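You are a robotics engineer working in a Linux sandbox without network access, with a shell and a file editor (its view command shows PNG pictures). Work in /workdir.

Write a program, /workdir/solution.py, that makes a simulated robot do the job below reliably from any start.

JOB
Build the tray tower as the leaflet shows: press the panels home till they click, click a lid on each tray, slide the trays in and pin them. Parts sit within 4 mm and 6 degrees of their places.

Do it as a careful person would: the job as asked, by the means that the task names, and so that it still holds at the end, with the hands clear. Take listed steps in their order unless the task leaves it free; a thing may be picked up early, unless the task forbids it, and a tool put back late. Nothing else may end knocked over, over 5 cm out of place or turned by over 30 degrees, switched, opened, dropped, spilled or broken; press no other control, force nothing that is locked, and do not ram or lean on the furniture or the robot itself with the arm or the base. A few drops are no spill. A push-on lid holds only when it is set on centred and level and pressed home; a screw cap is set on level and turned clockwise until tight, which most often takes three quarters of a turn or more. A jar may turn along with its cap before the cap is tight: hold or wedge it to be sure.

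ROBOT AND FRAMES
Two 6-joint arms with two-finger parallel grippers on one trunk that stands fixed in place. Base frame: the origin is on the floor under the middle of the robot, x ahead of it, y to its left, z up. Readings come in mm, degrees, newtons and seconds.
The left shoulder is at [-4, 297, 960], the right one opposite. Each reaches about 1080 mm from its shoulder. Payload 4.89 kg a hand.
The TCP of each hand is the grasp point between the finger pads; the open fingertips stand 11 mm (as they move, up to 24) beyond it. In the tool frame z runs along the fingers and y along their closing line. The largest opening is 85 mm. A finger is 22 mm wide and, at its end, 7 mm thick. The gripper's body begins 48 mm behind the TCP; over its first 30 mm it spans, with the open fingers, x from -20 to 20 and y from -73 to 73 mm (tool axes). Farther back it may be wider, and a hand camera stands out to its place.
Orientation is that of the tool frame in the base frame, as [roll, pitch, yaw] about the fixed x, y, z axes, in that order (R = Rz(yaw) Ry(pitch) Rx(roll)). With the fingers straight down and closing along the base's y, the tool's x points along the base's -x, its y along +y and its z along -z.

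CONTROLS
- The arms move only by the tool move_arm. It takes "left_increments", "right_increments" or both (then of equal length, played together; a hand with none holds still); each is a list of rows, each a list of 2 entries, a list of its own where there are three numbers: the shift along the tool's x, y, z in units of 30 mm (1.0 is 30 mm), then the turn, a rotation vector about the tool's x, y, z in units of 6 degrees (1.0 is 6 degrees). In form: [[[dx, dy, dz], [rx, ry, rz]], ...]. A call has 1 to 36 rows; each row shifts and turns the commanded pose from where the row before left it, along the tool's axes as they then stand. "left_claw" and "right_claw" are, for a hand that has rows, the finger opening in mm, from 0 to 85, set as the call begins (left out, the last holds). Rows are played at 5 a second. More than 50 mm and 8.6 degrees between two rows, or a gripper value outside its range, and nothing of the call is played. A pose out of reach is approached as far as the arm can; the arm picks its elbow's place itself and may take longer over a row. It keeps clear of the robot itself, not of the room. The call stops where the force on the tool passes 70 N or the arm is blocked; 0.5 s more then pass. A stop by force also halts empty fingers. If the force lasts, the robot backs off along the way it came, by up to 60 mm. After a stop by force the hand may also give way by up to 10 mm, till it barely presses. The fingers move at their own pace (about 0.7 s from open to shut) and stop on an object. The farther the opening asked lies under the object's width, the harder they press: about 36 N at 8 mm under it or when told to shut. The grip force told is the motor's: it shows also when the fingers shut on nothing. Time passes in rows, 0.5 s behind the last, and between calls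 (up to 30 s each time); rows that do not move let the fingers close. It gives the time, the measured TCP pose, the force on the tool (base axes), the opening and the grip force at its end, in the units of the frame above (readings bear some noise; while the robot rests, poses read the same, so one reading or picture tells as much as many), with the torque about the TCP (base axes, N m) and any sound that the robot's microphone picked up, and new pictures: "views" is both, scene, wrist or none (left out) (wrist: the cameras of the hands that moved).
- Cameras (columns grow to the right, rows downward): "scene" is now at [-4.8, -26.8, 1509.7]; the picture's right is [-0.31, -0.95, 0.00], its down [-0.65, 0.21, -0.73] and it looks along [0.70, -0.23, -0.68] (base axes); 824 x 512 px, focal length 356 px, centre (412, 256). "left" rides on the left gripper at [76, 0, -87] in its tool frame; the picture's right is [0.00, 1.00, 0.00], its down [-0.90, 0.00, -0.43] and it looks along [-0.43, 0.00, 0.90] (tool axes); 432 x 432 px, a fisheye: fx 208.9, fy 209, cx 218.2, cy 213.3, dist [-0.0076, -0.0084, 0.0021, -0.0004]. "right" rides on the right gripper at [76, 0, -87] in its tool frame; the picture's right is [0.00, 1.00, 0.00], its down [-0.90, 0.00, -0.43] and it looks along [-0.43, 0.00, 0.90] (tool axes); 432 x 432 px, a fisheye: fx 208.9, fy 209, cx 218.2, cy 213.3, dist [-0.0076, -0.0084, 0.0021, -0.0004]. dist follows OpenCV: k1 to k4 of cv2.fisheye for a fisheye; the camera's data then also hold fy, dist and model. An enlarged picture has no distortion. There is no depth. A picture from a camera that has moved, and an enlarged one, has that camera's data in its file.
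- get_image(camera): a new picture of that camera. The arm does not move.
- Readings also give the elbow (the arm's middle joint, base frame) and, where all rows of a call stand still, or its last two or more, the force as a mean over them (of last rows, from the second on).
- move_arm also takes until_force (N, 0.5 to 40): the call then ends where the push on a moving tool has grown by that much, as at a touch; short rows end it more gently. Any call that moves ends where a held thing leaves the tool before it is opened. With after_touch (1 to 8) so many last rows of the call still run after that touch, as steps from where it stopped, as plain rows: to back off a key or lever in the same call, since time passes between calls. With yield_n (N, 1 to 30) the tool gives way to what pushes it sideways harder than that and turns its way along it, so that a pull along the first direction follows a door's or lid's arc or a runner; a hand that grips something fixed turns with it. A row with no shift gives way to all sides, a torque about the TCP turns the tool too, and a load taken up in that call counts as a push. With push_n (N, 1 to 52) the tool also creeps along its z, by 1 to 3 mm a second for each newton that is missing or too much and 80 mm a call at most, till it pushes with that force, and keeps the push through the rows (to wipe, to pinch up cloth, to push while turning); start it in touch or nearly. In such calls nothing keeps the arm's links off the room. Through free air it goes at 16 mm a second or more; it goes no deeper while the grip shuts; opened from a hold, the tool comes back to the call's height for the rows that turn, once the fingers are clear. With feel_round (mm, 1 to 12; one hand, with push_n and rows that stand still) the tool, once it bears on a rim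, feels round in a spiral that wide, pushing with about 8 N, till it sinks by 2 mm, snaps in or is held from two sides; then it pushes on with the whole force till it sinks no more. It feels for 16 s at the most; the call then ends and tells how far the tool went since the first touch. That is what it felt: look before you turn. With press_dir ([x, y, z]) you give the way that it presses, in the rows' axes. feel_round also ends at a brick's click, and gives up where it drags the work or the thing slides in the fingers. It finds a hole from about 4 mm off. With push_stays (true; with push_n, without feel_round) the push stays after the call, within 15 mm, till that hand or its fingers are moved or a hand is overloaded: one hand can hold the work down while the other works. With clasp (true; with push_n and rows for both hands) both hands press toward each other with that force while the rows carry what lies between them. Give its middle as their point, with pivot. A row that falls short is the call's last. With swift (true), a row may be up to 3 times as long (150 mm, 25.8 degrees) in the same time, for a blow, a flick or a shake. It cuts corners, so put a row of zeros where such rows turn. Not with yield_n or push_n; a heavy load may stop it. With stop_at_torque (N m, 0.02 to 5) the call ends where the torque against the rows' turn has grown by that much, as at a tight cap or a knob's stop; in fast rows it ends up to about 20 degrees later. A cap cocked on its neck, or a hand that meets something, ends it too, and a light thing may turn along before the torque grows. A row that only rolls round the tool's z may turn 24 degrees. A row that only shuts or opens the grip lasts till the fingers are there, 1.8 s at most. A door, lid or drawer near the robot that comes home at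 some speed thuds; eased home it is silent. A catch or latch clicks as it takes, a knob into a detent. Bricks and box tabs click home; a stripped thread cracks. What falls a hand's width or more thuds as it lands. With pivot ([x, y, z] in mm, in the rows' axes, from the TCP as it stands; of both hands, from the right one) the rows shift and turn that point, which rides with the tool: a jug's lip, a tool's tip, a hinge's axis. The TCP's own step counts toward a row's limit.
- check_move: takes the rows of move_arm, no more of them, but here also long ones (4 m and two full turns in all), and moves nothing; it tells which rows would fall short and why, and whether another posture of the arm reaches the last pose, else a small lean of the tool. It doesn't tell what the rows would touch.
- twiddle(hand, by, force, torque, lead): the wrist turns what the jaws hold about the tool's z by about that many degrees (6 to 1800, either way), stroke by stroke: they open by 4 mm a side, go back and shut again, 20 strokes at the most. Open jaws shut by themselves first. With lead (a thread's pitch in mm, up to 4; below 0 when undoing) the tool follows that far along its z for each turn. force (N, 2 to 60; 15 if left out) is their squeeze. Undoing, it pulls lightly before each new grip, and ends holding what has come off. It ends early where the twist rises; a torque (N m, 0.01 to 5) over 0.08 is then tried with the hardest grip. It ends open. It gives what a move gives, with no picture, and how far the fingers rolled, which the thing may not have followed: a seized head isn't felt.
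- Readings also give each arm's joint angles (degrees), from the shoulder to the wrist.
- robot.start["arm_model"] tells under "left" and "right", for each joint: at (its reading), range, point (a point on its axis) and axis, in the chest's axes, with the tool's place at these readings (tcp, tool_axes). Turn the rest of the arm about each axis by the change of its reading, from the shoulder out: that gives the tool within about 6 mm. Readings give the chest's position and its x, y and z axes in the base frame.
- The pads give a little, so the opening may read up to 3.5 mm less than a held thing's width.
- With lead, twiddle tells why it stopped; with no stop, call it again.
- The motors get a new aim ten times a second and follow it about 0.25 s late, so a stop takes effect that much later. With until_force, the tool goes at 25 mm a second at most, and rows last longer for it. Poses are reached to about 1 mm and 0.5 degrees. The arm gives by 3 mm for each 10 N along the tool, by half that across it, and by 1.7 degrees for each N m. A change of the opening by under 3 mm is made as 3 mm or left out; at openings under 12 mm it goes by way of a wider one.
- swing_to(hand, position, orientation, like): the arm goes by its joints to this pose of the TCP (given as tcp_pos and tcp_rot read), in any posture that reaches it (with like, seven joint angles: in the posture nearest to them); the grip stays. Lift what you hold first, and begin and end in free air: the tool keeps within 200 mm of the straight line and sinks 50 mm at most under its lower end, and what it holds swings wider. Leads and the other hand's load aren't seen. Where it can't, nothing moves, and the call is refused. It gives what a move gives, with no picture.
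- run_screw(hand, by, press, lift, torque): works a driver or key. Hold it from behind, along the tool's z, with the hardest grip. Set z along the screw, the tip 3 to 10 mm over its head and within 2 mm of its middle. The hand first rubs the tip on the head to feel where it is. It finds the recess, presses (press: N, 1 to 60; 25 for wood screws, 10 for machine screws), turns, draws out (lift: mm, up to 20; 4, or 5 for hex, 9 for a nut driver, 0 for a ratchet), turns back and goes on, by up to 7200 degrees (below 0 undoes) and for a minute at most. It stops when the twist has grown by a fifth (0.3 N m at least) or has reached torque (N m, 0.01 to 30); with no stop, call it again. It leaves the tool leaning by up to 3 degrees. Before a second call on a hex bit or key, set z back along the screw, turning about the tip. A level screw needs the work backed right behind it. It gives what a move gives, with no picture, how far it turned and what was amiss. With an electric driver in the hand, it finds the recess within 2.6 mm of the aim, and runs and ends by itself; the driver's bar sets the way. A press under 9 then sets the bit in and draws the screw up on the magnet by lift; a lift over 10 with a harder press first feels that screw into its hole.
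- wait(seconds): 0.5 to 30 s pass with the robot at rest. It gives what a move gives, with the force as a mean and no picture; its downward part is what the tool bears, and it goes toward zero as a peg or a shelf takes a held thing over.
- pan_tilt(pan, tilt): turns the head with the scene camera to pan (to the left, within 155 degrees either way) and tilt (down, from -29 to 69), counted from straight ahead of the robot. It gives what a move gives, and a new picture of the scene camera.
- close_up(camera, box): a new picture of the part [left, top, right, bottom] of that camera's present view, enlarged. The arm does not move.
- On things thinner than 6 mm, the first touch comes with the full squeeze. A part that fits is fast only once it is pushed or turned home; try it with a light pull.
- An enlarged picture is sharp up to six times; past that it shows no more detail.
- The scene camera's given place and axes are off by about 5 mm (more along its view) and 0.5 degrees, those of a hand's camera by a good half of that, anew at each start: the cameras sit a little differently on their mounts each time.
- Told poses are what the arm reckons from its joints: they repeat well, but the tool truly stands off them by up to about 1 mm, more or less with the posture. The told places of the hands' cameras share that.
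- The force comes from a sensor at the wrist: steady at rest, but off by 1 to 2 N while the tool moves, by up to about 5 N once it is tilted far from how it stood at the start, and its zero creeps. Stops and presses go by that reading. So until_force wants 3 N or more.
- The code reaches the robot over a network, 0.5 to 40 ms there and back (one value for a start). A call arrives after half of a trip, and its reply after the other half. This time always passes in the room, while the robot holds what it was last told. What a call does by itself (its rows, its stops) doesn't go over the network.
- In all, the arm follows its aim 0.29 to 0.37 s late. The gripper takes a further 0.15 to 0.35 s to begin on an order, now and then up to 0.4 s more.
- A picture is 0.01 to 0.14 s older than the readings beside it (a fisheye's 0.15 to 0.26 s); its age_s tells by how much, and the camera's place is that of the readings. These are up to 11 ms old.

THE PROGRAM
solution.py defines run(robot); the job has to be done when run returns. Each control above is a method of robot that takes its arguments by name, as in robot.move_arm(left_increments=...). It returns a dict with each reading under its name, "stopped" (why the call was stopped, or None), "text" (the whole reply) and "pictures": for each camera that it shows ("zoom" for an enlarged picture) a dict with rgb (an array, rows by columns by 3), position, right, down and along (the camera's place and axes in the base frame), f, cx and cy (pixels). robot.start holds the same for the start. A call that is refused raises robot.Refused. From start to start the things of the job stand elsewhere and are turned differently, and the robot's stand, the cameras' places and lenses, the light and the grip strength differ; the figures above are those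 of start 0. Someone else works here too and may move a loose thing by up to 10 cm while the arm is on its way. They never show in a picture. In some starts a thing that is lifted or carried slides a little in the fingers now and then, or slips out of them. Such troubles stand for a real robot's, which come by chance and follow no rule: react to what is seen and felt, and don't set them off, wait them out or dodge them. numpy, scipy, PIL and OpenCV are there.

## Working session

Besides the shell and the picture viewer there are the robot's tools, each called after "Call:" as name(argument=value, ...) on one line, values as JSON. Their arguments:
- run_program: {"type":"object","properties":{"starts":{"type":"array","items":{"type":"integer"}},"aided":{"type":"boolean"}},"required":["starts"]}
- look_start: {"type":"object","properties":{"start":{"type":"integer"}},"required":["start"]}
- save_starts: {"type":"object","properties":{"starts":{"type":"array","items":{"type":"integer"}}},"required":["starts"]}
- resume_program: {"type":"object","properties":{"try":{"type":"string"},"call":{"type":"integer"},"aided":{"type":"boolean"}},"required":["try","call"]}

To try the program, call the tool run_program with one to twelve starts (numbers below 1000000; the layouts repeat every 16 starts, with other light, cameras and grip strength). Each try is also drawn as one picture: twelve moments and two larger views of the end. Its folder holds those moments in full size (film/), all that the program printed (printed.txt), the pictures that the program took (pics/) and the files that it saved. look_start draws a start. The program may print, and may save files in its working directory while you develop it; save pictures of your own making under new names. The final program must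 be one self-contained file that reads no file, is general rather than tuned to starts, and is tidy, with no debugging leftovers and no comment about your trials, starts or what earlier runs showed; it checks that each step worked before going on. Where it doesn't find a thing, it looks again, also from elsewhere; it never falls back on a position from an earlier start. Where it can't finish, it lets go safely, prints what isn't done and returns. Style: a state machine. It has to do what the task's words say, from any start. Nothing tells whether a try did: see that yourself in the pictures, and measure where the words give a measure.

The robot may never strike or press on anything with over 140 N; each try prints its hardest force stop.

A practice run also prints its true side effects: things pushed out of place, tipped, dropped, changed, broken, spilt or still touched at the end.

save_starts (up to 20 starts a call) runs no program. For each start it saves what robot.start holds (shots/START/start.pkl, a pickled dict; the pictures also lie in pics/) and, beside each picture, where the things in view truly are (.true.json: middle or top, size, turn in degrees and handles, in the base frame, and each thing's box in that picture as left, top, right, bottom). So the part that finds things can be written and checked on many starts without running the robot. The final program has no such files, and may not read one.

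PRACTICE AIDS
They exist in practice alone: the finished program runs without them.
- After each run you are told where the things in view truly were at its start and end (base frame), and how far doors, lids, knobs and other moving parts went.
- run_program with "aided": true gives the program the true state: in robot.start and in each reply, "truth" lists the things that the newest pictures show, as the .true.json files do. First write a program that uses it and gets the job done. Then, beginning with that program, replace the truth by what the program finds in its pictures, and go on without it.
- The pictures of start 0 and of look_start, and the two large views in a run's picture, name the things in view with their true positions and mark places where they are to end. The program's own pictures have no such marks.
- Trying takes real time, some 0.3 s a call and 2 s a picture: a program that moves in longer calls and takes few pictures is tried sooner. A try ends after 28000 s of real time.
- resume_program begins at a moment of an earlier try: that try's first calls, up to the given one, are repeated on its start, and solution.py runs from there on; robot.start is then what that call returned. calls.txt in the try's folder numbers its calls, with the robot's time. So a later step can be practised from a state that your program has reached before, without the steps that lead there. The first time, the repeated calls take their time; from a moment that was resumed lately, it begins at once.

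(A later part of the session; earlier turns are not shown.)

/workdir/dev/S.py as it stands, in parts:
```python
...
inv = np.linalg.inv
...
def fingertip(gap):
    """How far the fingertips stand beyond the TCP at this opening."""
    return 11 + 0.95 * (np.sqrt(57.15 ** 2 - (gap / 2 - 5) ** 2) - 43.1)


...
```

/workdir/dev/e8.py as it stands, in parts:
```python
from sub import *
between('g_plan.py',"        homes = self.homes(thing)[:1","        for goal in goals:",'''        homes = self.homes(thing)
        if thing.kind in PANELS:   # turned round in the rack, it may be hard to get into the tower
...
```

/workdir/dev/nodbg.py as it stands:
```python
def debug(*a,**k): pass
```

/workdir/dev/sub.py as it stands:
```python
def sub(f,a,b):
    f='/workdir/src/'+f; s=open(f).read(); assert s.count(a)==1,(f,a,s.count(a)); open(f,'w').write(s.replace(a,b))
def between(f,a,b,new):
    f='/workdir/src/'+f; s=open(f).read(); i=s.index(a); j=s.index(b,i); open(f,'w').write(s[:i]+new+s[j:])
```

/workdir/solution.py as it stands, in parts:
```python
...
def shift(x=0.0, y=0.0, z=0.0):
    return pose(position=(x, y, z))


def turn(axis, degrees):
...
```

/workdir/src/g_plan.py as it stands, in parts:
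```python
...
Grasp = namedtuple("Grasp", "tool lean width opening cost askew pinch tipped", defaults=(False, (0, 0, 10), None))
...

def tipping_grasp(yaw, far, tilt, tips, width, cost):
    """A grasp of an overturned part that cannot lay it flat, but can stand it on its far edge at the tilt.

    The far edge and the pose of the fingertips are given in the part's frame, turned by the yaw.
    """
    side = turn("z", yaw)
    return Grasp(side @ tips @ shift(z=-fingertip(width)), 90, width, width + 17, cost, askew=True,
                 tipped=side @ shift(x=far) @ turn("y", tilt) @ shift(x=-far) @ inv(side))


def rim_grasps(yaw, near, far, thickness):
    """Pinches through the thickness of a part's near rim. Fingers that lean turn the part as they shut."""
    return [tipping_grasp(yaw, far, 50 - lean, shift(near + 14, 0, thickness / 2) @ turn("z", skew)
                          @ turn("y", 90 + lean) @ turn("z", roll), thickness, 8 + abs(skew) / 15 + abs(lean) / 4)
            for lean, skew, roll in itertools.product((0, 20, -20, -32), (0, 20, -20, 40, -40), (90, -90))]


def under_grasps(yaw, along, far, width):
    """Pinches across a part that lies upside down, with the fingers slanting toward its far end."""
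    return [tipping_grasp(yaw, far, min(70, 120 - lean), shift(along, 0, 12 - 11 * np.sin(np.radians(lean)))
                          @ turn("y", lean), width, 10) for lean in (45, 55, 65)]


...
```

```bash
cd /workdir && cat dev/toss.py dev/lg.sh build.sh dev/final.py; ls runs | tail -8
```

```text
# dev: overturns flat parts on purpose, then lets the program right them
STEPS = ("green",)
MOST_TRIES = 14
def _tip(yaw, far, tilt, thing):
    side = turn("z", yaw); T = side @ shift(x=far) @ turn("y", tilt) @ shift(x=-far) @ inv(side)
    return shift(z=-apply(T, thing.wire())[:, 2].min()) @ T
class Tosser(Builder):
    def plan(self):
        if self.hand.load or self.lost() or self.room.fallen():
            return Builder.plan(self)
        if self.last: _log('RIGHTED', self.last, self.link.reading['clock'])
        if not self.todo:
            return State.FINISH
        self.tries.clear()
        name, how = self.last = self.todo.pop(0)
        thing = self.parts[name]
        tips = {'edge': [_tip(y, 27, 88, thing) for y in (0, 180)],
                'over': [_tip(y, 44, 100, thing) for y in (90, -90)],
                'side': [_tip(y, 27, 104, thing) for y in (0, 180)]}[how]
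        holds = [(h, g._replace(tipped=T)) for _, h, g in self.planner.holds(thing, State.LAY) for T in tips
                 if h is self.hand and not g.askew and (T @ g.tool)[2, 2] < -0.4 and self.planner.pick_margin(h, thing, g) > 2]
        spots = list(itertools.islice(self.planner.free_spots(thing, FACING), 1500))
        others = Boxes(self.room.boxes(thing.family()))
        spots = [p for p in spots if others.clearance(apply(p, thing.wire())[None], 0, 60)[0] > 45] + spots[:100]
        for i in self.rng.permutation(len(spots))[:300]:
            for h, g in holds:
                seat = table_seat(shift(z=12 * (how != 'edge')) @ spots[i], g)
                m = Move(thing, seat, h, g)
                if self.planner.seat_margin(h, thing, g, seat) > 2 and self.planner.has_way(m):
                    _log('TOSS', name, how); self.move, self.misses = m, 0
                    return State.PICK
        _log('NOTOSS', name, how, len(holds)); self.last = None
        return State.PLAN
_res = Planner.rescues
Planner.rescues = lambda self, thing, seats, least: _res(self, thing, [], least)
def run(robot):
    b = Tosser(robot); b.last = None
    b.rng = np.random.default_rng(int(robot.start['pictures']['scene']['rgb'].sum()) % 100000)
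    b.todo = list(TOSSES)
    b.run()
TOSSES = [('top', 'side'), ('top', 'side'), ('top', 'side'), ('lid 2', 'side'), ('lid 2', 'side'), ('lid 2', 'side')]
#!/bin/bash
# lg.sh RUN : the log without routine lines
cut -c1-${W:-190} /workdir/runs/$1/log.txt | sed 's/np.float64//g; s/\([0-9]\.[0-9][0-9]\)[0-9]*/\1/g' | grep -v "^   \(cal\|find\|table\|locate\|holder\|down\|press\|grip\|lift\|anyhow\|slide\|--\|midway\|calibrated\) \|^ *$"
#!/bin/bash
# build.sh [extra files]: concatenates src/*.py (+ extras) into solution.py
cd /workdir; cat src/*.py "$@" > solution.py; cat src/*.py dev/nodbg.py > dev/S.py
"""final.py [out]: src without the debug calls"""
import ast,glob,sys,re,collections
src=''.join(open(f).read() for f in sorted(glob.glob('/workdir/src/*.py')))
lines=src.split('\n'); drop=set()
for n in ast.walk(ast.parse(src)):
    if isinstance(n,ast.Expr) and isinstance(n.value,ast.Call) and getattr(n.value.func,'id','')=='debug':
        drop|=set(range(n.lineno-1,n.end_lineno))
text='\n'.join(l for i,l in enumerate(lines) if i not in drop)
open(sys.argv[1] if len(sys.argv)>1 else '/workdir/solution.py','w').write(text)
tree=ast.parse(text)
for i,l in enumerate(text.split('\n')):
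    if len(l)>120: print('long',len(l),l.strip()[:60])
words=collections.Counter(re.findall(r'[A-Za-z_]\w*',text))
print('once:',sorted({x for n in ast.walk(tree) for x in [getattr(n,'name',None) or (isinstance(n,ast.Name) and isinstance(n.ctx,ast.Store) and n.id) or (isinstance(n,ast.Attribute) and isinstance(n.ctx,ast.Store) and n.attr)] if x and words[x]==1}))
for f in ast.walk(tree):
    if isinstance(f,ast.FunctionDef):
        st={n.id for n in ast.walk(f) if isinstance(n,ast.Name) and isinstance(n.ctx,ast.Store)}|{a.arg for a in f.args.args}
        ld={n.id for n in ast.walk(f) if isinstance(n,ast.Name) and isinstance(n.ctx,ast.Load)}
        if st-ld-{'_','self'}: print('unused in',f.name,st-ld-{'_','self'})
import builtins
glob_={n.id for n in ast.walk(tree) if isinstance(n,ast.Name) and isinstance(n.ctx,ast.Store)}|{getattr(n,'name',None) for n in ast.walk(tree)}|{n.asname for n in ast.walk(tree) if isinstance(n,ast.alias)}|{n.arg for n in ast.walk(tree) if isinstance(n,ast.arg)}|set(dir(builtins))
print('undefined:',{n.id for n in ast.walk(tree) if isinstance(n,ast.Name)}-glob_, len(text.split('\n')),'lines')
028_start23
029_start16
029_start20
029_start26
030_start20
030_start23
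031_start20
031_start23
```

```bash
cd /workdir && cat dev/sub.py && python3 - <<'E'
import sys; sys.path.insert(0,'dev')
from sub import *
sub('g_plan.py','''Fingers that lean turn the part as they shut."""
    return [tipping_grasp(yaw, far, 50 - lean, shift(near + 14, 0, thickness / 2) @ turn("z", skew)''','''Fingers that lean may turn the part as they shut."""
    return [tipping_grasp(yaw, far, 50 - lean / 2, shift(near + 14, 0, thickness / 2) @ turn("z", skew)''')
E
cat dev/drop.py dev/drop2.py dev/drop3.py dev/drop4.py; ./build.sh dev/dbg.py dev/toss.py; tail -2 solution.py; dev/lg.sh 031_start20 | head -60
```

```text
def sub(f,a,b):
    f='/workdir/src/'+f; s=open(f).read(); assert s.count(a)==1,(f,a,s.count(a)); open(f,'w').write(s.replace(a,b))
def between(f,a,b,new):
    f='/workdir/src/'+f; s=open(f).read(); i=s.index(a); j=s.index(b,i); open(f,'w').write(s[:i]+new+s[j:])


# dev: induced drops.  DROPS: name -> list of path lengths (mm) after which the thing is let go
DROPS = {}
_play = Hand.play
def _dplay(self, path, gap=None, still=1, free=True, **o):
    path = list(path)
    if self.load is not getattr(self, '_held', None):
        self._held, self._way = self.load, 0.0
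        key = self.load and (self.load.name if self.load.name in DROPS else self.load.kind)
        self._limit = DROPS[key].pop(0) if DROPS.get(key) else None
    if self.load and self._limit is not None and gap is None:
        last = self.aim
        for i, tool in enumerate(path):
            self._way += np.linalg.norm(tool[:3, 3] - last[:3, 3]); last = tool
            if self._way > self._limit:
                if i > 1: _play(self, path[:i - 1], still=0, free=False)
                w = self.gap
                _play(self, path[max(i - 1, 0):i + 3], gap=w + 5, still=2)
                _play(self, [], gap=0)
                _log('   DROP', self.load.name, self._limit, self.place[:3, 3])
                self._limit = None
                return 'the held thing left the tool (induced)'
    return _play(self, path, gap, still, free, **o)
Hand.play = _dplay


# dev: panels only, each dropped once
STEPS = PANELS + ("top",)
def run(robot):
    rng = np.random.default_rng(int(robot.start['pictures']['scene']['rgb'].sum()) % 100000)
    for name in PANELS:
        DROPS[name] = [rng.choice([rng.uniform(35, 55), rng.uniform(55, 110), rng.uniform(110, 250)])]
    _log(DROPS)
    Builder(robot).run()


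# dev: whole job; the pin, one tray and one lid are dropped
def run(robot):
    rng = np.random.default_rng(int(robot.start['pictures']['scene']['rgb'].sum()) % 100000)
    d = lambda: rng.choice([rng.uniform(35, 55), rng.uniform(55, 110), rng.uniform(110, 300)])
    DROPS['pin'] = [rng.uniform(45, 200), d()]
    DROPS[TRAYS[rng.integers(4)]] = [d()]
    DROPS['lid'] = [d()]
    _log(DROPS)
    Builder(robot).run()


# dev: panels and pin only, each dropped once (the pin goes into the bare base)
STEPS = PANELS + ("top", "pin")
def run(robot):
    rng = np.random.default_rng(int(robot.start['pictures']['scene']['rgb'].sum()) % 100000)
    for name in PANELS:
        DROPS[name] = [rng.choice([rng.uniform(35, 55), rng.uniform(55, 110), rng.uniform(110, 250)])]
    DROPS['pin'] = [rng.uniform(45, 200)]
    _log(DROPS)
    Builder(robot).run()
    b.run()
TOSSES = [('top', 'side'), ('top', 'side'), ('top', 'side'), ('lid 2', 'side'), ('lid 2', 'side'), ('lid 2', 'side')]
TOSS top side
   load top firm [-1.84 -0.99  1.31 -0.05  1.17  0.05] 0.74 0.74 0.63 173 TRUE-prior [-0.4 -1.6  0.2] -fit [ 1.  -0.7 -0.9] tilt 104 105.00 #9.0
RIGHTED ('top', 'side') 130.7
TOSS top side
pick: the top is not where it was
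   hunt top ((0.92), 618, array([ 580.6 , -170.92,  753.14]), (179.89)) #13.3
   examine top 3 ((0.99), 618, array([ 580.33, -170.78,  752.92]), (179.66)) TRUE-prior [-0.2  0.7 -1.1] -fit [-0.2  0.7 -1.1] tilt 180 179.70 #
   move top None right (90, 8.0, 25.0, 16.0, True, (0, 0, 10), array([[ 1.  , -0.  ,  0.  ,  0.  ],
       [-0.  ,  0.14,  0.99, 46.48],
       [-0.  , -0.99,  0.14, 53.47],
       [ 0.  ,  0.  ,  0.  ,  1.  ]])) 1.03 30.00 
   load top slid [-2.35  0.03 -0.33 -0.01 11.93  0.01] 0.15 0.24 0.23 141 TRUE-prior [ -0.6 -19.2   4.6] -fit [-10.6 -19.2   6.1] tilt 149 173.50 #19.0
   load top firm [-0.99 -0.67 -0.02 -0.39  0.18 -0.01] 0.07 0.07 0.04 137 TRUE-prior [ -0.4 -19.5   3.4] -fit [  0.4 -19.2   3.5] tilt 51 82.40 #20.0
RIGHTED ('top', 'side') 237.6
NOTOSS top side 0
TOSS lid 2 side
   load lid 2 slid [ 2.7  -0.01  2.5   0.02 -5.83 -0.04] 0.05 0.38 0.30 61 TRUE-prior [-0.8 -0.2 -0.3] -fit [-0.9 -0.1 -3.7] tilt 104 98.20 #23.0
RIGHTED ('lid 2', 'side') 298.6
TOSS lid 2 side
pick: the lid 2 is not held as it should be
RIGHTED ('lid 2', 'side') 332.8
TOSS lid 2 side
pick: the lid 2 is not where it was
   hunt lid 2 ((0.95), 337, array([694.33, -86.33, 752.3 ]), (0.53)) #29.4
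   examine lid 2 3 ((0.96), 336, array([694.59, -86.14, 752.37]), (0.25)) TRUE-prior [-0.  -0.4 -5.4] -fit [-0.  -0.4 -5.4] tilt 180 0.30 #32
   move lid 2 None right (-10, 12, 29, 1.5, False, (0, 0, 10), None) 27.27 27.03 
pick: the lid 2 is not held as it should be
   move lid 2 None right (0, 36, 53, 2.0, False, (0, 0, 10), None) 30.00 30.00 
pick: the lid 2 is not held as it should be
   move lid 2 None right (0, 36, 53, 2.0, False, (0, 0, 10), None) 30.00 30.00 
pick: the lid 2 is not where it was
   hunt lid 2 ((0.96), 336, array([709.02, -80.52, 751.8 ]), (0.68)) #43.4
   examine lid 2 3 ((0.96), 336, array([709.01, -79.98, 752.81]), (0.42)) TRUE-prior [-0.3 -1.  -5.8] -fit [-0.3 -1.  -5.8] tilt 180 0.40 #46.
   move lid 2 None right (10, 36, 53, 3.0, False, (0, 0, 10), None) 28.00 30.00 
pick: the lid 2 is not held as it should be
   move lid 2 None right (0, 12, 29, 0.0, False, (0, 0, 10), None) 30.00 28.89 
pick: the lid 2 is not held as it should be
   move lid 2 None right (10, 36, 53, 3.0, False, (0, 0, 10), None) 20.00 30.00 
pick: the lid 2 is not held as it should be
   move lid 2 None right (-10, 36, 53, 3.5, False, (0, 0, 10), None) 24.00 30.00 
pick: the lid 2 is not where it was
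Not done: green
```

```bash
cd /workdir && grep -n "TOP_PLATE, \|TOP_HEIGHT\b.*=\|^TABLE_HEIGHT" src/*.py | head; cat dev/dbg.py; ls runs/031_start20 runs/031_start23; dev/lg.sh 031_start23 | head -40
```

```text
src/b_parts.py:95:TOP_HEIGHT = 28.0
src/b_parts.py:99:TABLE_HEIGHT = 740.0
src/b_parts.py:145:        shape.rectangle(xs, ys, TOP_PLATE, "white", sense=-1)
src/b_parts.py:147:    shape.solid(Box((-7, 7), (-22, 22), (TOP_PLATE, TOP_HEIGHT)))


import pickle, time as _t
np.set_printoptions(precision=2, suppress=True, linewidth=220)
_n = [0]
import builtins as _b
def _log(*a):
    with open('log.txt', 'a') as f: _b.print(*a, file=f)
def print(*a, **k):
    _log(*a)
    _n.append(0)
    if len(_n) < 8 or 'Not done' in str(a[0]) or 'is built' in str(a[0]): _b.print(*a)
_truth=[None]
_NAMES={'back':'tower back','purple':'purple tower side','teal':'teal tower side','top':'tower top','pin':'locking pin','base':'tower base','lid':'tray lid',**{c:c+' drill tray' for c in TRAYS}}
def _miss(name, place):
    k=name.split()[0]; w=SHAPES[k].wire; c=apply(place,(w.min(0)+w.max(0))/2)
    ts=[t for t in (_truth[0] or []) if t['name']==_NAMES[k]]
    if not ts: return None,None
    t=min(ts,key=lambda t:np.linalg.norm(t['centre']-c)); return t['centre']-c,t
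def debug(*a, fit=None, held=None):
    if held is not None and _truth[0]:
        d0,t=_miss(a[1],held[0]@held[1]); d1,_=_miss(a[1],fit.place)
        if t: a+=('TRUE-prior',(d0@held[0][:3,:3]).round(1),'-fit',(d1@held[0][:3,:3]).round(1),'tilt',t['tilt'],round(float(slant(fit.place)),1))
    tag = ''
    if fit is not None:
        pic = fit.pictures[0]
        if not hasattr(pic, 'tag'):
            _n[0] += 1; pic.tag = _n[0]; pic.fits = []
        pic.fits.append(dict(name=a[:2], place=fit.place, members=[(next((k for k, v in SHAPES.items() if v is s), None) or next(k + '*' for k, v in FALLEN_SHAPES.items() if v is s), o) for s, o in fit.members],
                             blockers=[(b.frame, b.half) for b in fit.blockers], play=fit.play, mount=fit.mount, prior=getattr(fit, 'prior', None), held=held, truth=_truth[0]))
        d = {k: v for k, v in pic.__dict__.items() if k != 'boxes'}
        d['rgb'] = pic.rgb.astype('uint8'); d['boxes'] = [(b.frame, b.half) for b in pic.boxes]
        pickle.dump(d, open(f'f{pic.tag:03d}.pkl', 'wb')); tag = f'#{pic.tag}.{len(pic.fits)-1}'
    _log('  ', *[f'{x:.2f}' if isinstance(x, (float, np.floating)) else x for x in a], tag)
_fi = Fit.__init__
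def _init(self, members, place, *a, **k):
    self.prior = place; _fi(self, members, place, *a, **k)
Fit.__init__ = _init
_call = Link.call
def _c(self, control, **k):
    r = _call(self, control, **k)
    if r.get('truth'): _truth[0]=r['truth']['things'] if isinstance(r['truth'],dict) else r['truth']
    ex = [l for l in r['text'].split('\n') if l.startswith('heard')]
    if ex or (r.get('stopped') and 'until_force' not in k): _log('     *', control, r.get('stopped'), ex)
    return r
Link.call = _c
_nm = Planner.next_move
def _next(self, name):
    m = _nm(self, name); _n[0] += 1
    st = {t.name: dict(offset=t.offset, parent=t.parent and t.parent.name, doubt=t.doubt, fallen=t.fallen, fitted=t.fitted, last=t.last) for t in self.room.things + [self.room.table]}
    pickle.dump((name, st, [(h.rest, h.aim, h.calibrated, h.usable) for h in self.hands], self.favourite.name), open(f'p{_n[0]:03d}.pkl', 'wb'))
    if m is None: _log('   noplan', f'p{_n[0]:03d}')
    return m
Planner.next_move = _next
runs/031_start20:
calls.txt
f001.pkl
f002.pkl
f003.pkl
f004.pkl
f005.pkl
f006.pkl
f007.pkl
f008.pkl
f009.pkl
f010.pkl
f011.pkl
f012.pkl
f013.pkl
f014.pkl
f015.pkl
f016.pkl
f018.pkl
f019.pkl
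f020.pkl
f021.pkl
f022.pkl
f023.pkl
f024.pkl
f025.pkl
f026.pkl
f027.pkl
f028.pkl
f029.pkl
f030.pkl
f031.pkl
f032.pkl
f033.pkl
f035.pkl
f036.pkl
f038.pkl
f039.pkl
f041.pkl
f042.pkl
f043.pkl
f044.pkl
f045.pkl
f046.pkl
f047.pkl
f049.pkl
f050.pkl
f052.pkl
f053.pkl
f055.pkl
f056.pkl
f058.pkl
film
film.png
log.txt
p017.pkl
p034.pkl
p037.pkl
p040.pkl
p048.pkl
p051.pkl
p054.pkl
p057.pkl
pics
printed.txt
solution.py

runs/031_start23:
calls.txt
f001.pkl
f002.pkl
f003.pkl
f004.pkl
f005.pkl
f006.pkl
f007.pkl
f008.pkl
f009.pkl
f010.pkl
f011.pkl
f012.pkl
f013.pkl
f014.pkl
f015.pkl
f016.pkl
f018.pkl
f019.pkl
f020.pkl
f021.pkl
f022.pkl
f023.pkl
f024.pkl
f025.pkl
f026.pkl
film
film.png
log.txt
p017.pkl
pics
printed.txt
solution.py
TOSS top side
   load top slid [-0.67 -1.15 -0.58  0.06 -0.3  -0.04] 0.69 0.66 0.57 173 TRUE-prior [-0.3 -1.7  0.6] -fit [ 0.4 -0.5  1.2] tilt 104 103.90 #10.0
   hunt top ((0.95), 618, array([558.17, -32.98, 753.81]), (179.27)) #12.1
   examine top 3 ((0.95), 618, array([558.42, -32.89, 752.67]), (178.55)) TRUE-prior [-0.4  0.1 -1.3] -fit [-0.4  0.1 -1.3] tilt 180 178.60 #15.
   move top None left (90, 8.0, 25.0, 18.66, True, (0, 0, 10), array([[ 1.  , -0.  ,  0.  ,  0.  ],
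       [-0.  ,  0.14,  0.99, 46.48],
       [-0.  , -0.99,  0.14, 53.47],
       [ 0.  ,  0.  ,  0.  ,  1.  ]])) 1.68 22.57 
   load top firm [-1.55 -0.31 -0.4   0.03 -0.39 -0.06] 0.24 0.24 0.22 171 TRUE-prior [ 4.1 14.6  8.5] -fit [ 6.1 14.9  8.8] tilt 149 178.40 #24.0
   load top slid [  1.9   -0.04   0.89   0.02 -10.87  -0.1 ] 0.14 0.22 0.20 163 TRUE-prior [ 4.1 15.3  8.8] -fit [12.7 15.4  4.5] tilt 60 78.00 #25.0
RIGHTED ('top', 'side') 254.4
NOTOSS top side 0
NOTOSS top side 0
NOTOSS lid 2 side 0
NOTOSS lid 2 side 0
NOTOSS lid 2 side 0
Not done: green
```

```bash
cd /workdir && python3 - <<'E'
import sys; sys.path.insert(0,'dev')
from sub import *
sub('g_plan.py','''Fingers that lean may turn the part as they shut."""
    return [tipping_grasp(yaw, far, 50 - lean / 2, shift(near + 14, 0, thickness / 2) @ turn("z", skew)''','''Fingers that lean turn the part as they shut."""
    return [tipping_grasp(yaw, far, 50 - lean, shift(near + 14, 0, thickness / 2) @ turn("z", skew)''')
E
grep -n "top" runs/031_start20/log.txt | cut -c1-200 | tail -12; echo; grep -n "top" runs/031_start23/log.txt | cut -c1-200 | tail -6; ls runs/031_start20/film
```

```text
175:NOTOSS top side 0
213:   locate top [-1.34 -2.94  0.6   1.24] 0.79 0.85 101 [0.27 0.39 0.43] #24.11
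238:   locate top [-1.39  0.95  0.31  1.08] 0.75 0.72 101 [0.26 0.71 0.54] #26.11
260:   locate top [-1.02  0.25  0.39  0.23] 0.76 0.74 101 [0.21 0.37 0.46] #28.7
287:   locate top [ 4.72 -1.05 -0.93  0.35] 0.64 0.67 100 [0.88 0.33 0.65] #33.10
310:   locate top [ 2.3   1.2  -0.57 -1.64] 0.75 0.72 100 [0.38 0.71 0.5 ] #36.10
335:   locate top [-0.66  3.62  0.02  0.87] 0.71 0.62 100 [0.2  0.78 0.35] #39.12
356:   locate top [-7.93 -2.98 -0.52 11.14] 0.65 0.67 94 [1.15 1.42 0.69] #42.9
386:   locate top [  8.69   1.37   0.38 -10.19] 0.88 0.91 102 [0.29 0.43 0.64] #47.12
408:   locate top [ 2.45 -1.5  -0.47 -3.15] 0.88 0.92 99 [0.52 0.55 0.65] #50.9
431:   locate top [ 1.69 -0.74 -0.36 -1.33] 0.82 0.91 100 [0.41 0.34 0.5 ] #53.10
455:   locate top [-1.87  1.45  0.91  0.77] 0.82 0.74 101 [0.25 0.5  0.55] #56.11

143:   load top firm [-1.55 -0.31 -0.4   0.03 -0.39 -0.06] 0.24 0.24 0.22 171 TRUE-prior [ 4.1 14.6  8.5] -fit [ 6.1 14.9  8.8] tilt 149 178.40 #24.0
144:   load top slid [  1.9   -0.04   0.89   0.02 -10.87  -0.1 ] 0.14 0.22 0.20 163 TRUE-prior [ 4.1 15.3  8.8] -fit [12.7 15.4  4.5] tilt 60 78.00 #25.0
168:   find top (array([645.93,   0.52]), np.float64(-46.73944291488586)) 
170:RIGHTED ('top', 'side') 254.4
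171:NOTOSS top side 0
173:NOTOSS top side 0
00_0s.png
01_22s.png
02_63s.png
03_83s.png
04_110s.png
05_147s.png
06_193s.png
07_244s.png
08_306s.png
09_364s.png
10_458s.png
11_570s.png
```

View /workdir/runs/031_start20/film.png

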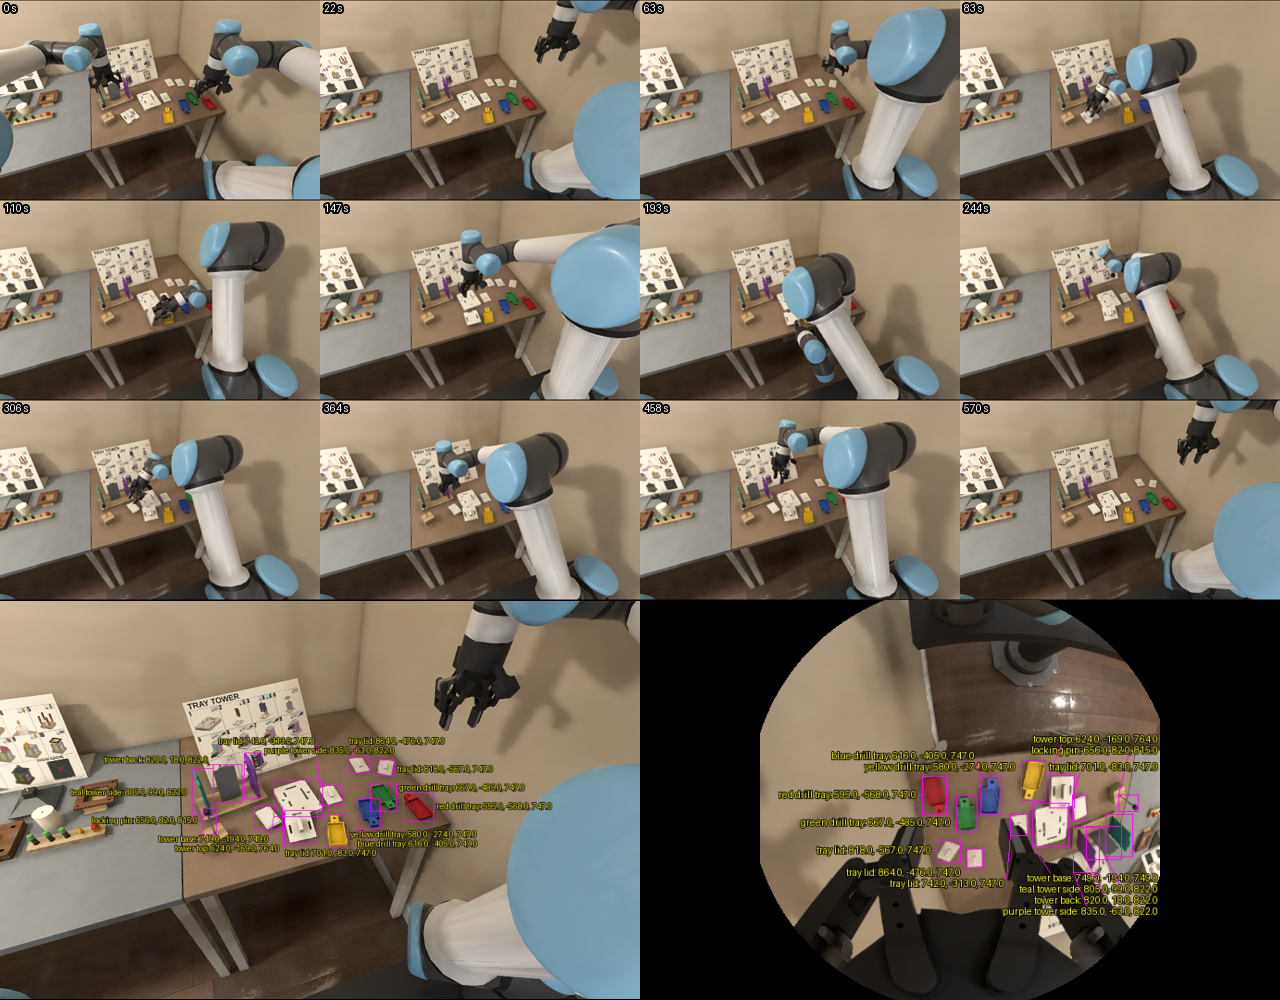

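```bash
cd /workdir && cat dev/v.py; grep -n "anyhow lid" runs/031_start20/log.txt | cut -c1-220 | head -8; sed -n 100,160p src/b_parts.py; sed -n 205,352p src/h_eyes.py
```

```text
"""v.py RUN n n n : overlays of the fits saved by dbg.py"""
from util import *
def mkbox(f,h): return Box(*[(-x,x) for x in h],f)
def loadf(run,n):
    d=pickle.load(open(glob.glob(f'/workdir/runs/{run}*/f{n:03d}.pkl')[0],'rb')); p=Picture.__new__(Picture); p.__dict__.update(d)
    p.rgb=p.rgb.astype('float32'); p.boxes=[mkbox(*b) for b in d['boxes']]; return p
def asfit(p,k):
    g=p.fits[k]; f=Fit.__new__(Fit); f.members=[(FALLEN_SHAPES[n[:-1]] if n[-1]=='*' else SHAPES[n],o) for n,o in g['members']]; f.place=g['place']; f.pictures=[p]; f.grain=max(1,p.scale(f.place[:3,3])/2.5)
    f.blockers=[mkbox(*b) for b in g['blockers']]; f.mount=g['mount']; f.play=g['play']; f.prior=g['prior']; return f
def refit(p,k,play=None,prior=None,**o):
    f=asfit(p,k); P=f.prior if prior is None else prior
    return Fit(f.members,P,p,f.play if play is None else play,f.blockers,frame=P@f.mount,**o)
def draw(fits,zoom=1.5,gamma=.7,label=''):
    pic=fits[0].pictures[0]; im=(255*(pic.rgb/255)**gamma).astype('uint8'); im=cv2.resize(im,None,fx=zoom,fy=zoom,interpolation=cv2.INTER_CUBIC)
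    for f in fits:
        for t in f.traces(round(2*f.grain)):
            o,c=t.offsets(); o=o/f.grain
            for p,a,b,ol in zip(t.pixels,o,c,t.silhouette):
                col=((0,255,0) if ol else (0,200,255)) if abs(a)<1.2 and b>.5 else (255,0,0); q=(p+.5)*zoom-.5
                cv2.circle(im,(int(q[0]*16),int(q[1]*16)),18,col,-1,cv2.LINE_AA,4)
    cv2.putText(im,label,(4,16),0,.55,(255,255,0),1); return Image.fromarray(im)
import os; RE=os.environ.get("RE")
if __name__=="__main__":
    ims=[]; run=sys.argv[1]
    for a in sys.argv[2:]:
        if '_' in a: run=a; continue
        p=loadf(run,int(a)); ims.append(draw([(refit if RE else asfit)(p,k) for k in range(len(p.fits))],1.25,label=run+' '+a))
    mont(ims,'/workdir/m0.png',3 if len(ims)!=4 else 2)
273:   anyhow lid 2 [(np.float64(0.95), 337, 0), (np.float64(0.95), 337, 3), (np.float64(0.95), 337, 4), (np.float64(0.95), 337, 7), (np.float64(0.94), 342, 8)] 
275:   anyhow lid 2 [(np.float64(0.96), 336, 0), (np.float64(0.96), 336, 3), (np.float64(1.0), 294, 1), (np.float64(1.0), 294, 2)] 
370:   anyhow lid 2 [(np.float64(0.96), 336, 0), (np.float64(0.96), 336, 3), (np.float64(1.0), 300, 1), (np.float64(1.0), 300, 2), (np.float64(0.55), 300, 5)] 
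372:   anyhow lid 2 [(np.float64(0.96), 336, 0), (np.float64(0.96), 336, 3), (np.float64(1.0), 294, 1), (np.float64(1.0), 294, 2)] 
TABLE_SIZE = (790.0, 833.0)   # front to back, wall to left edge


def base_shape():
    """Origin under its middle; the trays enter from -y, the purple side stands at +x."""
    shape = Shape()
    shape.block((-60, 60), (-80, 80), (0, BASE_HEIGHT), "white", radius=10)
    for xs, ys in ((around(0, 20.4), around(58.5, 3.4)), (around(PANEL_X, 3.4), around(10, 30.4)),
                   (around(-PANEL_X, 3.4), around(-15, 12.4)), (around(-PANEL_X, 3.4), around(35, 12.4))):
        shape.rectangle(xs, ys, BASE_HEIGHT - 0.8, "white", sense=-1)
    shape.circle((47, 10, BASE_HEIGHT), 5, "purple", painted=True)
    shape.circle((-47, 10, BASE_HEIGHT), 5, "teal", painted=True)
    return shape.done()


def panel_shape(half_width, tint, tabs, rail_side, fallen=False):
    """Origin in the middle of the lower shoulder; x runs through the panel. A fallen one shows its tabs and rails."""
    shape = Shape()
    shape.block((-3, 3), (-half_width, half_width), (0, PANEL_HEIGHT), tint, outline_only=fallen)
    for ys, root, tip in [((-15, 15), PANEL_HEIGHT, PANEL_HEIGHT + HEAD_TAB)] + [(ys, 0, -FOOT_TAB) for ys in tabs]:
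        taper = tip - 2.5 * np.sign(tip)
        if fallen:
            shape.block((-3, 3), ys, sorted((root, taper)), tint, outline_only=True)
            shape.block((-1, 1), (ys[0] + 2, ys[1] - 2), sorted((taper, tip)), tint, outline_only=True)
        else:
            shape.solid(Box((-3, 3), ys, (root, tip)))
    for side in () if fallen else (1, -1):   # a held panel is seen edge on: only the edges across it tell how it sits
        for y, z, half, face in ((half_width, 0, 2.2, -UP), (half_width, PANEL_HEIGHT, 2.2, UP),
                                 (15, PANEL_HEIGHT, 2, UP), (13, PANEL_HEIGHT + HEAD_TAB, 0.6, UP)):
            shape.edge((-half, side * y, z), (half, side * y, z), face, (0, side, 0), tint, spacing=half / 4)
    for rail in RAILS if rail_side else ():
        shape.block(sorted((3 * rail_side, 8 * rail_side)), (-half_width, half_width), (rail - 4, rail), tint,
                    outline_only=True)
        for z, face in ((rail, UP), (rail - 4, -UP)) if fallen else ():
            shape.edge((8 * rail_side, 4 - half_width, z), (8 * rail_side, half_width - 4, z), face, face, tint,
                       spacing=5)
    return shape.done()


def top_shape():
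    """Origin on its underside, midway between the side slots."""
    shape = Shape()
    shape.block((-41.7, 41.7), (-44.8, 53.8), (0, TOP_PLATE), "white", radius=4)
    for xs, ys in ((around(0, 15.4), around(48.5, 3.4)), (around(PANEL_X, 3.4), around(0, 15.4)),
                   (around(-PANEL_X, 3.4), around(0, 15.4))):
        shape.rectangle(xs, ys, TOP_PLATE, "white", sense=-1)
        shape.rectangle(xs, ys, 0, "white", face=-UP, sense=-1)
    shape.solid(Box((-7, 7), (-22, 22), (TOP_PLATE, TOP_HEIGHT)))
    return shape.done()


def tray_shape(tint):
    """Origin under the middle of its body; the handle points to -y."""
    shape = Shape()
    shape.block((-27, 27), (-44, 44), (0, TRAY_HEIGHT), tint, radius=4, outline_only=True)
    shape.block((-13, 13), (-74, -44), (0, TRAY_HEIGHT), tint, outline_only=True)
    shape.edge((-12, -74, TRAY_HEIGHT), (12, -74, TRAY_HEIGHT), UP, (0, -1, 0), tint)
    shape.circle((0, TRAY_HOLE_Y, TRAY_HEIGHT - 2), 4.5, tint, sense=-1)
    return shape.done()


        spot = hand.name, round(point[0] / 120), round(point[1] / 120)
        first = 3 * self.looks[spot] % len(OVERVIEWS)
        self.looks[spot] += 1
        if not hand.face(np.r_[point[:2], TABLE_HEIGHT], OVERVIEWS[first:] + OVERVIEWS[:first]):
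            return
        picture = hand.picture()
        if hand.calibrated:
            self.check_holders(picture)
            strays = any(thing.kind in HOLDERS for thing in self.room.missing())   # they may lie on anything
            for thing in self.room.standing() + [self.room.table]:
                if thing.kind in ("leaflet", "table"):
                    if thing.doubt:
                        self.locate(thing, picture, 0)
                elif picture.scale(thing.place[:3, 3]) > 0.38:
                    if self.locate(thing, picture, refine=not thing.fallen, least=45) is Sight.GONE and not strays:
                        thing.go_missing()
        for thing in self.room.missing():
            self.find(thing, picture, HAND_DOUBT)

    def check_holders(self, picture):
        for holder in (self.parts["rack"], self.parts["block"]):
            if holder.known and picture.scale(holder.place[:3, 3]) > 0.38:
                self.check_holder(holder, picture)

    def circle(self, hand, point, distances):
        """Takes the hand's camera round a point, and yields at each view that it gets to."""
        for yaw, pitch in SIDES:
            if hand.face(point, [(yaw, pitch + more, distance) for distance in distances for more in (0, 12, -12)]):
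                yield

    def fit_anyhow(self, thing, places, pictures, play):
        """The best fit of a fallen thing near the places, any way round but if in doubt as it was; or None."""
        blockers, body = self.room.boxes(thing.family()), thing.shape.boxes[0].frame
        starts = [place @ body @ flip @ inv(body) for place in places for flip in FLIPS]
        fits = [Fit(thing.members(), start, pictures[0], [play] * 6, blockers, start @ body, pictures[1:])
                for start in starts if thing.kind not in PANELS or slant(start) < 150]
        debug("anyhow", thing.name, sorted([(round(fit.agreement, 2), fit.count, i) for i, fit in enumerate(fits)], key=lambda t: -t[1] * (t[0] - .5))[:5])

        def gap(fit, points):
            return Boxes(blockers).clearance(apply(fit.place, points)[None])[0]

        def mark(fit):
            afloat = min(apply(fit.place, thing.wire())[:, 2].min() - TABLE_HEIGHT, gap(fit, thing.wire()))
            turned = difference(thing.last, fit.place)[1]
            return fit.count * (fit.agreement - 0.5 - 0.0003 * turned - 0.012 * np.clip(afloat - 1, 0, 12))

        return max((fit for fit in fits if fit.count > 60 and gap(fit, [thing.shape.middle]) > 0), key=mark,
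                   default=None)

    def likely_places(self, thing, pictures):
        """Where a fallen thing may be: where its colours show, under where it was, in its holder or in the tower."""
        leaflet = self.parts["leaflet"]
        swarm = (PinSwarm if thing.kind == "pin" else Swarm)(
            thing.members(), pictures, self.room.table.place, self.room.boxes([leaflet], 3),
            leaflet.boxes(10) if leaflet.known else [])
        drops = np.arange(0, thing.last[2, 3] - TABLE_HEIGHT + 12, 14)
        places = swarm.poses(4) + [shift(z=-drop) @ thing.last for drop in drops]
        for host, seats in ((self.parts.get(HOLDERS.get(thing.kind)), IN_HOLDER), (self.base, IN_TOWER)):
            if thing.kind in seats and host.known:
                places.append(host.place @ seats[thing.kind])
        return places

    def hunt(self, hand, point):
        """Looks round a point for parts that have gone missing and may lie anyhow, even on each other."""
        views = self.circle(hand, np.r_[point[:2], TABLE_HEIGHT], (330, 400))
        pictures = [hand.picture() for _ in itertools.islice(views, 3)]
        for picture in pictures:
            self.check_holders(picture)
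        strays = [thing for thing in self.room.missing() if thing.kind in LOOSE and thing.last is not None]
        for thing in strays + strays[:-1] if len(pictures) > 1 else ():
            if not thing.known:
                thing.fallen = True
                fit = self.fit_anyhow(thing, self.likely_places(thing, pictures), pictures, 7)
                debug("hunt", thing.name, fit and (fit.agreement, fit.count, apply(fit.place, thing.shape.middle), slant(fit.place)), fit=fit)
                if fit and fit.agreement > 0.55:
                    thing.put(fit.place)
                    self.examine(hand, thing)

    def examine(self, hand, thing):
        """Measures a fallen thing in close views from several sides; it is missing again if they do not bear it out."""
        thing.doubt = HAND_DOUBT
        pictures = [hand.picture(apply(thing.place, thing.wire()))
                    for _ in itertools.islice(self.circle(hand, thing.middle, (230, 300, 380, 460)), 3)]
        fit = self.fit_anyhow(thing, [thing.place], pictures, 5) if pictures else None
        debug("examine", thing.name, len(pictures), fit and (fit.agreement, fit.count, apply(fit.place, thing.shape.middle), slant(fit.place)), fit=fit, held=fit and (fit.place, EYE))
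        if fit is None or fit.agreement < 0.65:
            thing.put(None)
            return
        place, thing.doubt = above_table(thing.shape, fit.place), 0.0
        if thing.kind == "pin":   # it is round: its x is taken to point up
            place = place @ turn("z", np.degrees(np.arctan2(place[2, 1], place[2, 0])))
        thing.put(place)
        if slant(place) < 6:
            self.note_landing(thing)

    def note_landing(self, thing):
        """Notes whether a thing that has landed upright stands on the table, in its holder or in the tower."""
        place, holder = thing.place, self.parts.get(HOLDERS.get(thing.kind))
        if not holder and abs(place[2, 3] - TABLE_HEIGHT) < 2.5 and slant(place) < 4:
            thing.put(levelled(place))
            thing.fallen = False
        elif holder and holder.known and difference(holder.place @ IN_HOLDER[thing.kind], place)[0] < 5:
            thing.put(nearest_home(holder, thing, place), holder)
            thing.fallen = False
        elif thing.kind in TRAYS + ("pin",) and self.base.known:
            x, y, z = apply(inv(self.base.place @ IN_TOWER[thing.kind]), place[:3, 3])
            if max(abs(x), abs(z), y) < 5 and y > (-5 if thing.kind == "pin" else TRAY_ENTRY + 30):
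                thing.put(IN_TOWER[thing.kind] @ shift(y=y), self.base)
                thing.fallen, thing.fitted = False, thing.kind == "pin"

    def calibrate(self, hand):
        """Works out how the hand's camera sits on its mount, from views of the base from all sides."""
        base, sights = self.base, []
        middle = apply(base.place, (0, 0, BASE_HEIGHT))
        for _ in self.circle(hand, middle, (250, 320, 400)):
            picture = hand.picture(apply(base.place, base.wire()))
            sight, play = unit(middle - picture.eye), (base.doubt + 8, base.doubt + 8, 5, 1, 1, 5)
            fit = max((self.fit(base, shift(*(depth * sight)) @ base.place, picture, play) for depth in (0, 7, -7)),
                      key=lambda fit: fit.match)
            debug("cal", fit.quality, fit.agreement, fit.count, fit=fit)
            if verdict(fit) is Sight.THERE and fit.match > 0.8:
                if difference(base.place, fit.place)[1] > 90:
                    sights = []
                sights.append((picture.told, inv(picture.told) @ fit.place @ shift(z=BASE_HEIGHT)))
                base.put(levelled(fit.place))
                base.doubt = HAND_DOUBT
            if len(sights) == 5:
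                break
        if len(sights) < 3:
            if hand.other.calibrated:
                hand.usable = False
            else:
                base.go_missing()
            raise Setback(f"the {hand.name} camera has too few views of the base")

        def misfit(values):
            seen = base.place @ flat(*values[6:]) @ shift(z=BASE_HEIGHT)
            misses = [to_twist(inv(seen) @ camera @ from_twist(values[:6]) @ sight) / (0.3, 0.3, 0.3, 0.15, 0.15, 0.1)
                      for camera, sight in sights]
            return np.r_[np.ravel(misses), values[:6] / (3, 3, 3, 0.3, 0.3, 0.3), values[8]]

        solution = least_squares(misfit, np.zeros(10))
        debug("calibrated", hand.name, solution.x, np.abs(solution.fun).max())
        if np.abs(solution.fun).max() > 6:
            raise Setback(f"the {hand.name} camera's views of the base do not agree")
        hand.correction, hand.calibrated = from_twist(solution.x[:6]), True
        base.put(base.place @ flat(*solution.x[6:]))
        base.doubt = 0.0
```

```bash
cd /workdir && python3 - <<'E'
import sys; sys.path.insert(0,'dev')
from sub import *
sub('h_eyes.py','0.012 * np.clip(afloat - 1, 0, 12)','0.022 * np.clip(afloat - 1, 0, 8)')
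between('g_plan.py','def tipping_grasp(','def under_grasps(','''def tipping_grasp(yaw, far, tilt, tips, width, cost, short=0.0):
    """A grasp of an overturned part that cannot lay it flat, but can stand it on its far edge at the tilt.

    The far edge and the pose of the fingertips are given in the part's frame, turned by the yaw. The edge is aimed
    short of its place by so many mm.
    """
    side = turn("z", yaw)
    return Grasp(side @ tips @ shift(z=-fingertip(width)), 90, width, width + 17, cost, askew=True,
                 tipped=side @ shift(x=far - short) @ turn("y", tilt) @ shift(x=-far) @ inv(side))


def rim_grasps(yaw, near, far, thickness):
    """Pinches through the thickness of a part's near rim. Fingers that lean turn the part as they shut."""
    def grasp(lean, skew, roll):
        tips = shift(near + 14, 0, thickness / 2) @ turn("z", skew) @ turn("y", 90 + lean) @ turn("z", roll)
        swing = (far - near - 14) * (np.cos(np.radians(50)) - np.cos(np.radians(50 - lean)))
        return tipping_grasp(yaw, far, 50 - lean, tips, thickness, 8 + abs(skew) / 15 + abs(lean) / 4, swing)

    return [grasp(*angles) for angles in itertools.product((0, 20, -20, -32), (0, 20, -20, 40, -40), (90, -90))]


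''')
E
sed -i "s/^TOSSES = .*/TOSSES = [('lid 2', 'side'), ('lid 2', 'side'), ('lid 2', 'side'), ('lid 3', 'side'), ('lid 3', 'side'), ('top', 'side'), ('top', 'side')]/" dev/toss.py
./build.sh dev/dbg.py dev/toss.py; python3 -c "import solution"
```

```text
(no output)
```

Call:
run_program(starts=[20,26,29], aided=true)

```text
start 20: the program did not end by itself; ended at 29959 s after 21837 calls; force stops 0; side effects: tower lid is still touched; pressed on corner bench with the arm or base; picture: runs/032_start20/film.png
truly, at the start (base frame, mm): tower base middle [748.0, -193.0, 749.0], turned -82.0 degrees; green drill tray middle [667.0, -485.0, 747.0], turned -90.0 degrees; yellow drill tray middle [580.0, -274.0, 747.0], turned 76.0 degrees; red drill tray middle [595.0, -568.0, 747.0], turned 94.0 degrees; blue drill tray middle [616.0, -405.0, 747.0], turned -98.0 degrees; locking pin middle [656.0, 82.0, 815.0], turned -71.0 degrees; teal tower side middle [805.0, 99.0, 822.0], turned -79.0 degrees; tower back middle [820.0, 18.0, 822.0], turned -79.0 degrees; purple tower side middle [835.0, -63.0, 822.0], turned -79.0 degrees; tower top middle [654.0, -47.0, 754.0], turned 111.0 degrees; tray lid middle [864.0, -476.0, 747.0], turned -92.0 degrees; tray lid middle [742.0, -313.0, 747.0], turned -87.0 degrees; tray lid middle [818.0, -567.0, 747.0], turned -124.0 degrees; tray lid middle [889.0, -401.0, 747.0], turned -86.0 degrees; pin block middle [656.0, 82.0, 762.0], turned -71.0 degrees; panel rack middle [820.0, 18.0, 749.0], turned -79.0 degrees
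truly, at the end (base frame, mm): 
pick: the lid 2 is not held as it should be
pick: the lid 2 is not held as it should be

start 26: the program ran to its end; ended at 566 s after 300 calls; force stops 0; side effects: none; picture: runs/032_start26/film.png
truly, at the start (base frame, mm): tower base middle [814.0, -170.0, 749.0], turned 7.0 degrees; green drill tray middle [684.0, -442.0, 747.0], turned -92.0 degrees; yellow drill tray middle [567.0, -221.0, 747.0], turned 96.0 degrees; red drill tray middle [590.0, -539.0, 747.0], turned -119.0 degrees; blue drill tray middle [654.0, -331.0, 747.0], turned 4.0 degrees; locking pin middle [670.0, 142.0, 815.0], turned -66.0 degrees; teal tower side middle [832.0, 155.0, 822.0], turned -102.0 degrees; tower back middle [814.0, 75.0, 822.0], turned -102.0 degrees; purple tower side middle [796.0, -6.0, 822.0], turned -102.0 degrees; tower top middle [590.0, 9.0, 754.0], turned -100.0 degrees; tray lid middle [868.0, -392.0, 747.0], turned -14.0 degrees; tray lid middle [748.0, -334.0, 747.0], turned -79.0 degrees; tray lid middle [883.0, -503.0, 747.0], turned -102.0 degrees; tray lid middle [654.0, -122.0, 747.0], turned 153.0 degrees; pin block middle [670.0, 142.0, 762.0], turned -66.0 degrees; panel rack middle [814.0, 75.0, 749.0], turned -102.0 degrees
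truly, at the end (base frame, mm): 
pick: the lid 2 is not where it was
carry: the right hand was stopped on its way: stopped in row 11 (right hand): the held thing left the tool; the commanded pose is now the measured one
pick: the lid 3 is not held as it should be
pick: the top is not where it was
The tray tower is built and pinned.

start 29: the program did not end by itself; ended at 29949 s after 21464 calls; force stops 0; side effects: tower lid is still touched; pressed on corner bench with the arm or base; picture: runs/032_start29/film.png
truly, at the start (base frame, mm): tower base middle [717.0, -252.0, 749.0], turned -93.0 degrees; green drill tray middle [601.0, -532.0, 747.0], turned 95.0 degrees; yellow drill tray middle [697.0, -362.0, 747.0], turned -93.0 degrees; red drill tray middle [635.0, -628.0, 747.0], turned 77.0 degrees; blue drill tray middle [660.0, -445.0, 747.0], turned -92.0 degrees; locking pin middle [644.0, 31.0, 815.0], turned -85.0 degrees; teal tower side middle [817.0, 28.0, 822.0], turned -90.0 degrees; tower back middle [817.0, -55.0, 822.0], turned -90.0 degrees; purple tower side middle [816.0, -137.0, 822.0], turned -90.0 degrees; tower top middle [639.0, -79.0, 754.0], turned 113.0 degrees; tray lid middle [811.0, -491.0, 747.0], turned -111.0 degrees; tray lid middle [843.0, -396.0, 747.0], turned -89.0 degrees; tray lid middle [812.0, -591.0, 747.0], turned -64.0 degrees; tray lid middle [569.0, -344.0, 747.0], turned 33.0 degrees; pin block middle [643.0, 31.0, 762.0], turned -85.0 degrees; panel rack middle [817.0, -55.0, 749.0], turned -90.0 degrees
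truly, at the end (base frame, mm): tower base middle [803.0, -238.0, 749.0], turned -78.0 degrees; green drill tray middle [601.0, -532.0, 747.0], turned 95.0 degrees; yellow drill tray middle [736.0, -363.0, 747.0], turned -97.0 degrees; red drill tray middle [635.0, -628.0, 747.0], turned 77.0 degrees; blue drill tray middle [773.0, -480.0, 747.0], turned -93.0 degrees; locking pin middle [644.0, 31.0, 815.0], turned -85.0 degrees; teal tower side middle [817.0, 28.0, 822.0], turned -90.0 degrees; tower back middle [817.0, -55.0, 822.0], turned -90.0 degrees; purple tower side middle [816.0, -137.0, 822.0], turned -90.0 degrees; tower top middle [639.0, -79.0, 754.0], turned 113.0 degrees; tray lid middle [754.0, -512.0, 993.0], turned -14.0 degrees; tray lid middle [843.0, -396.0, 747.0], turned -89.0 degrees; tray lid middle [812.0, -591.0, 747.0], turned -64.0 degrees; tray lid middle [628.0, -354.0, 747.0], turned 62.0 degrees
```

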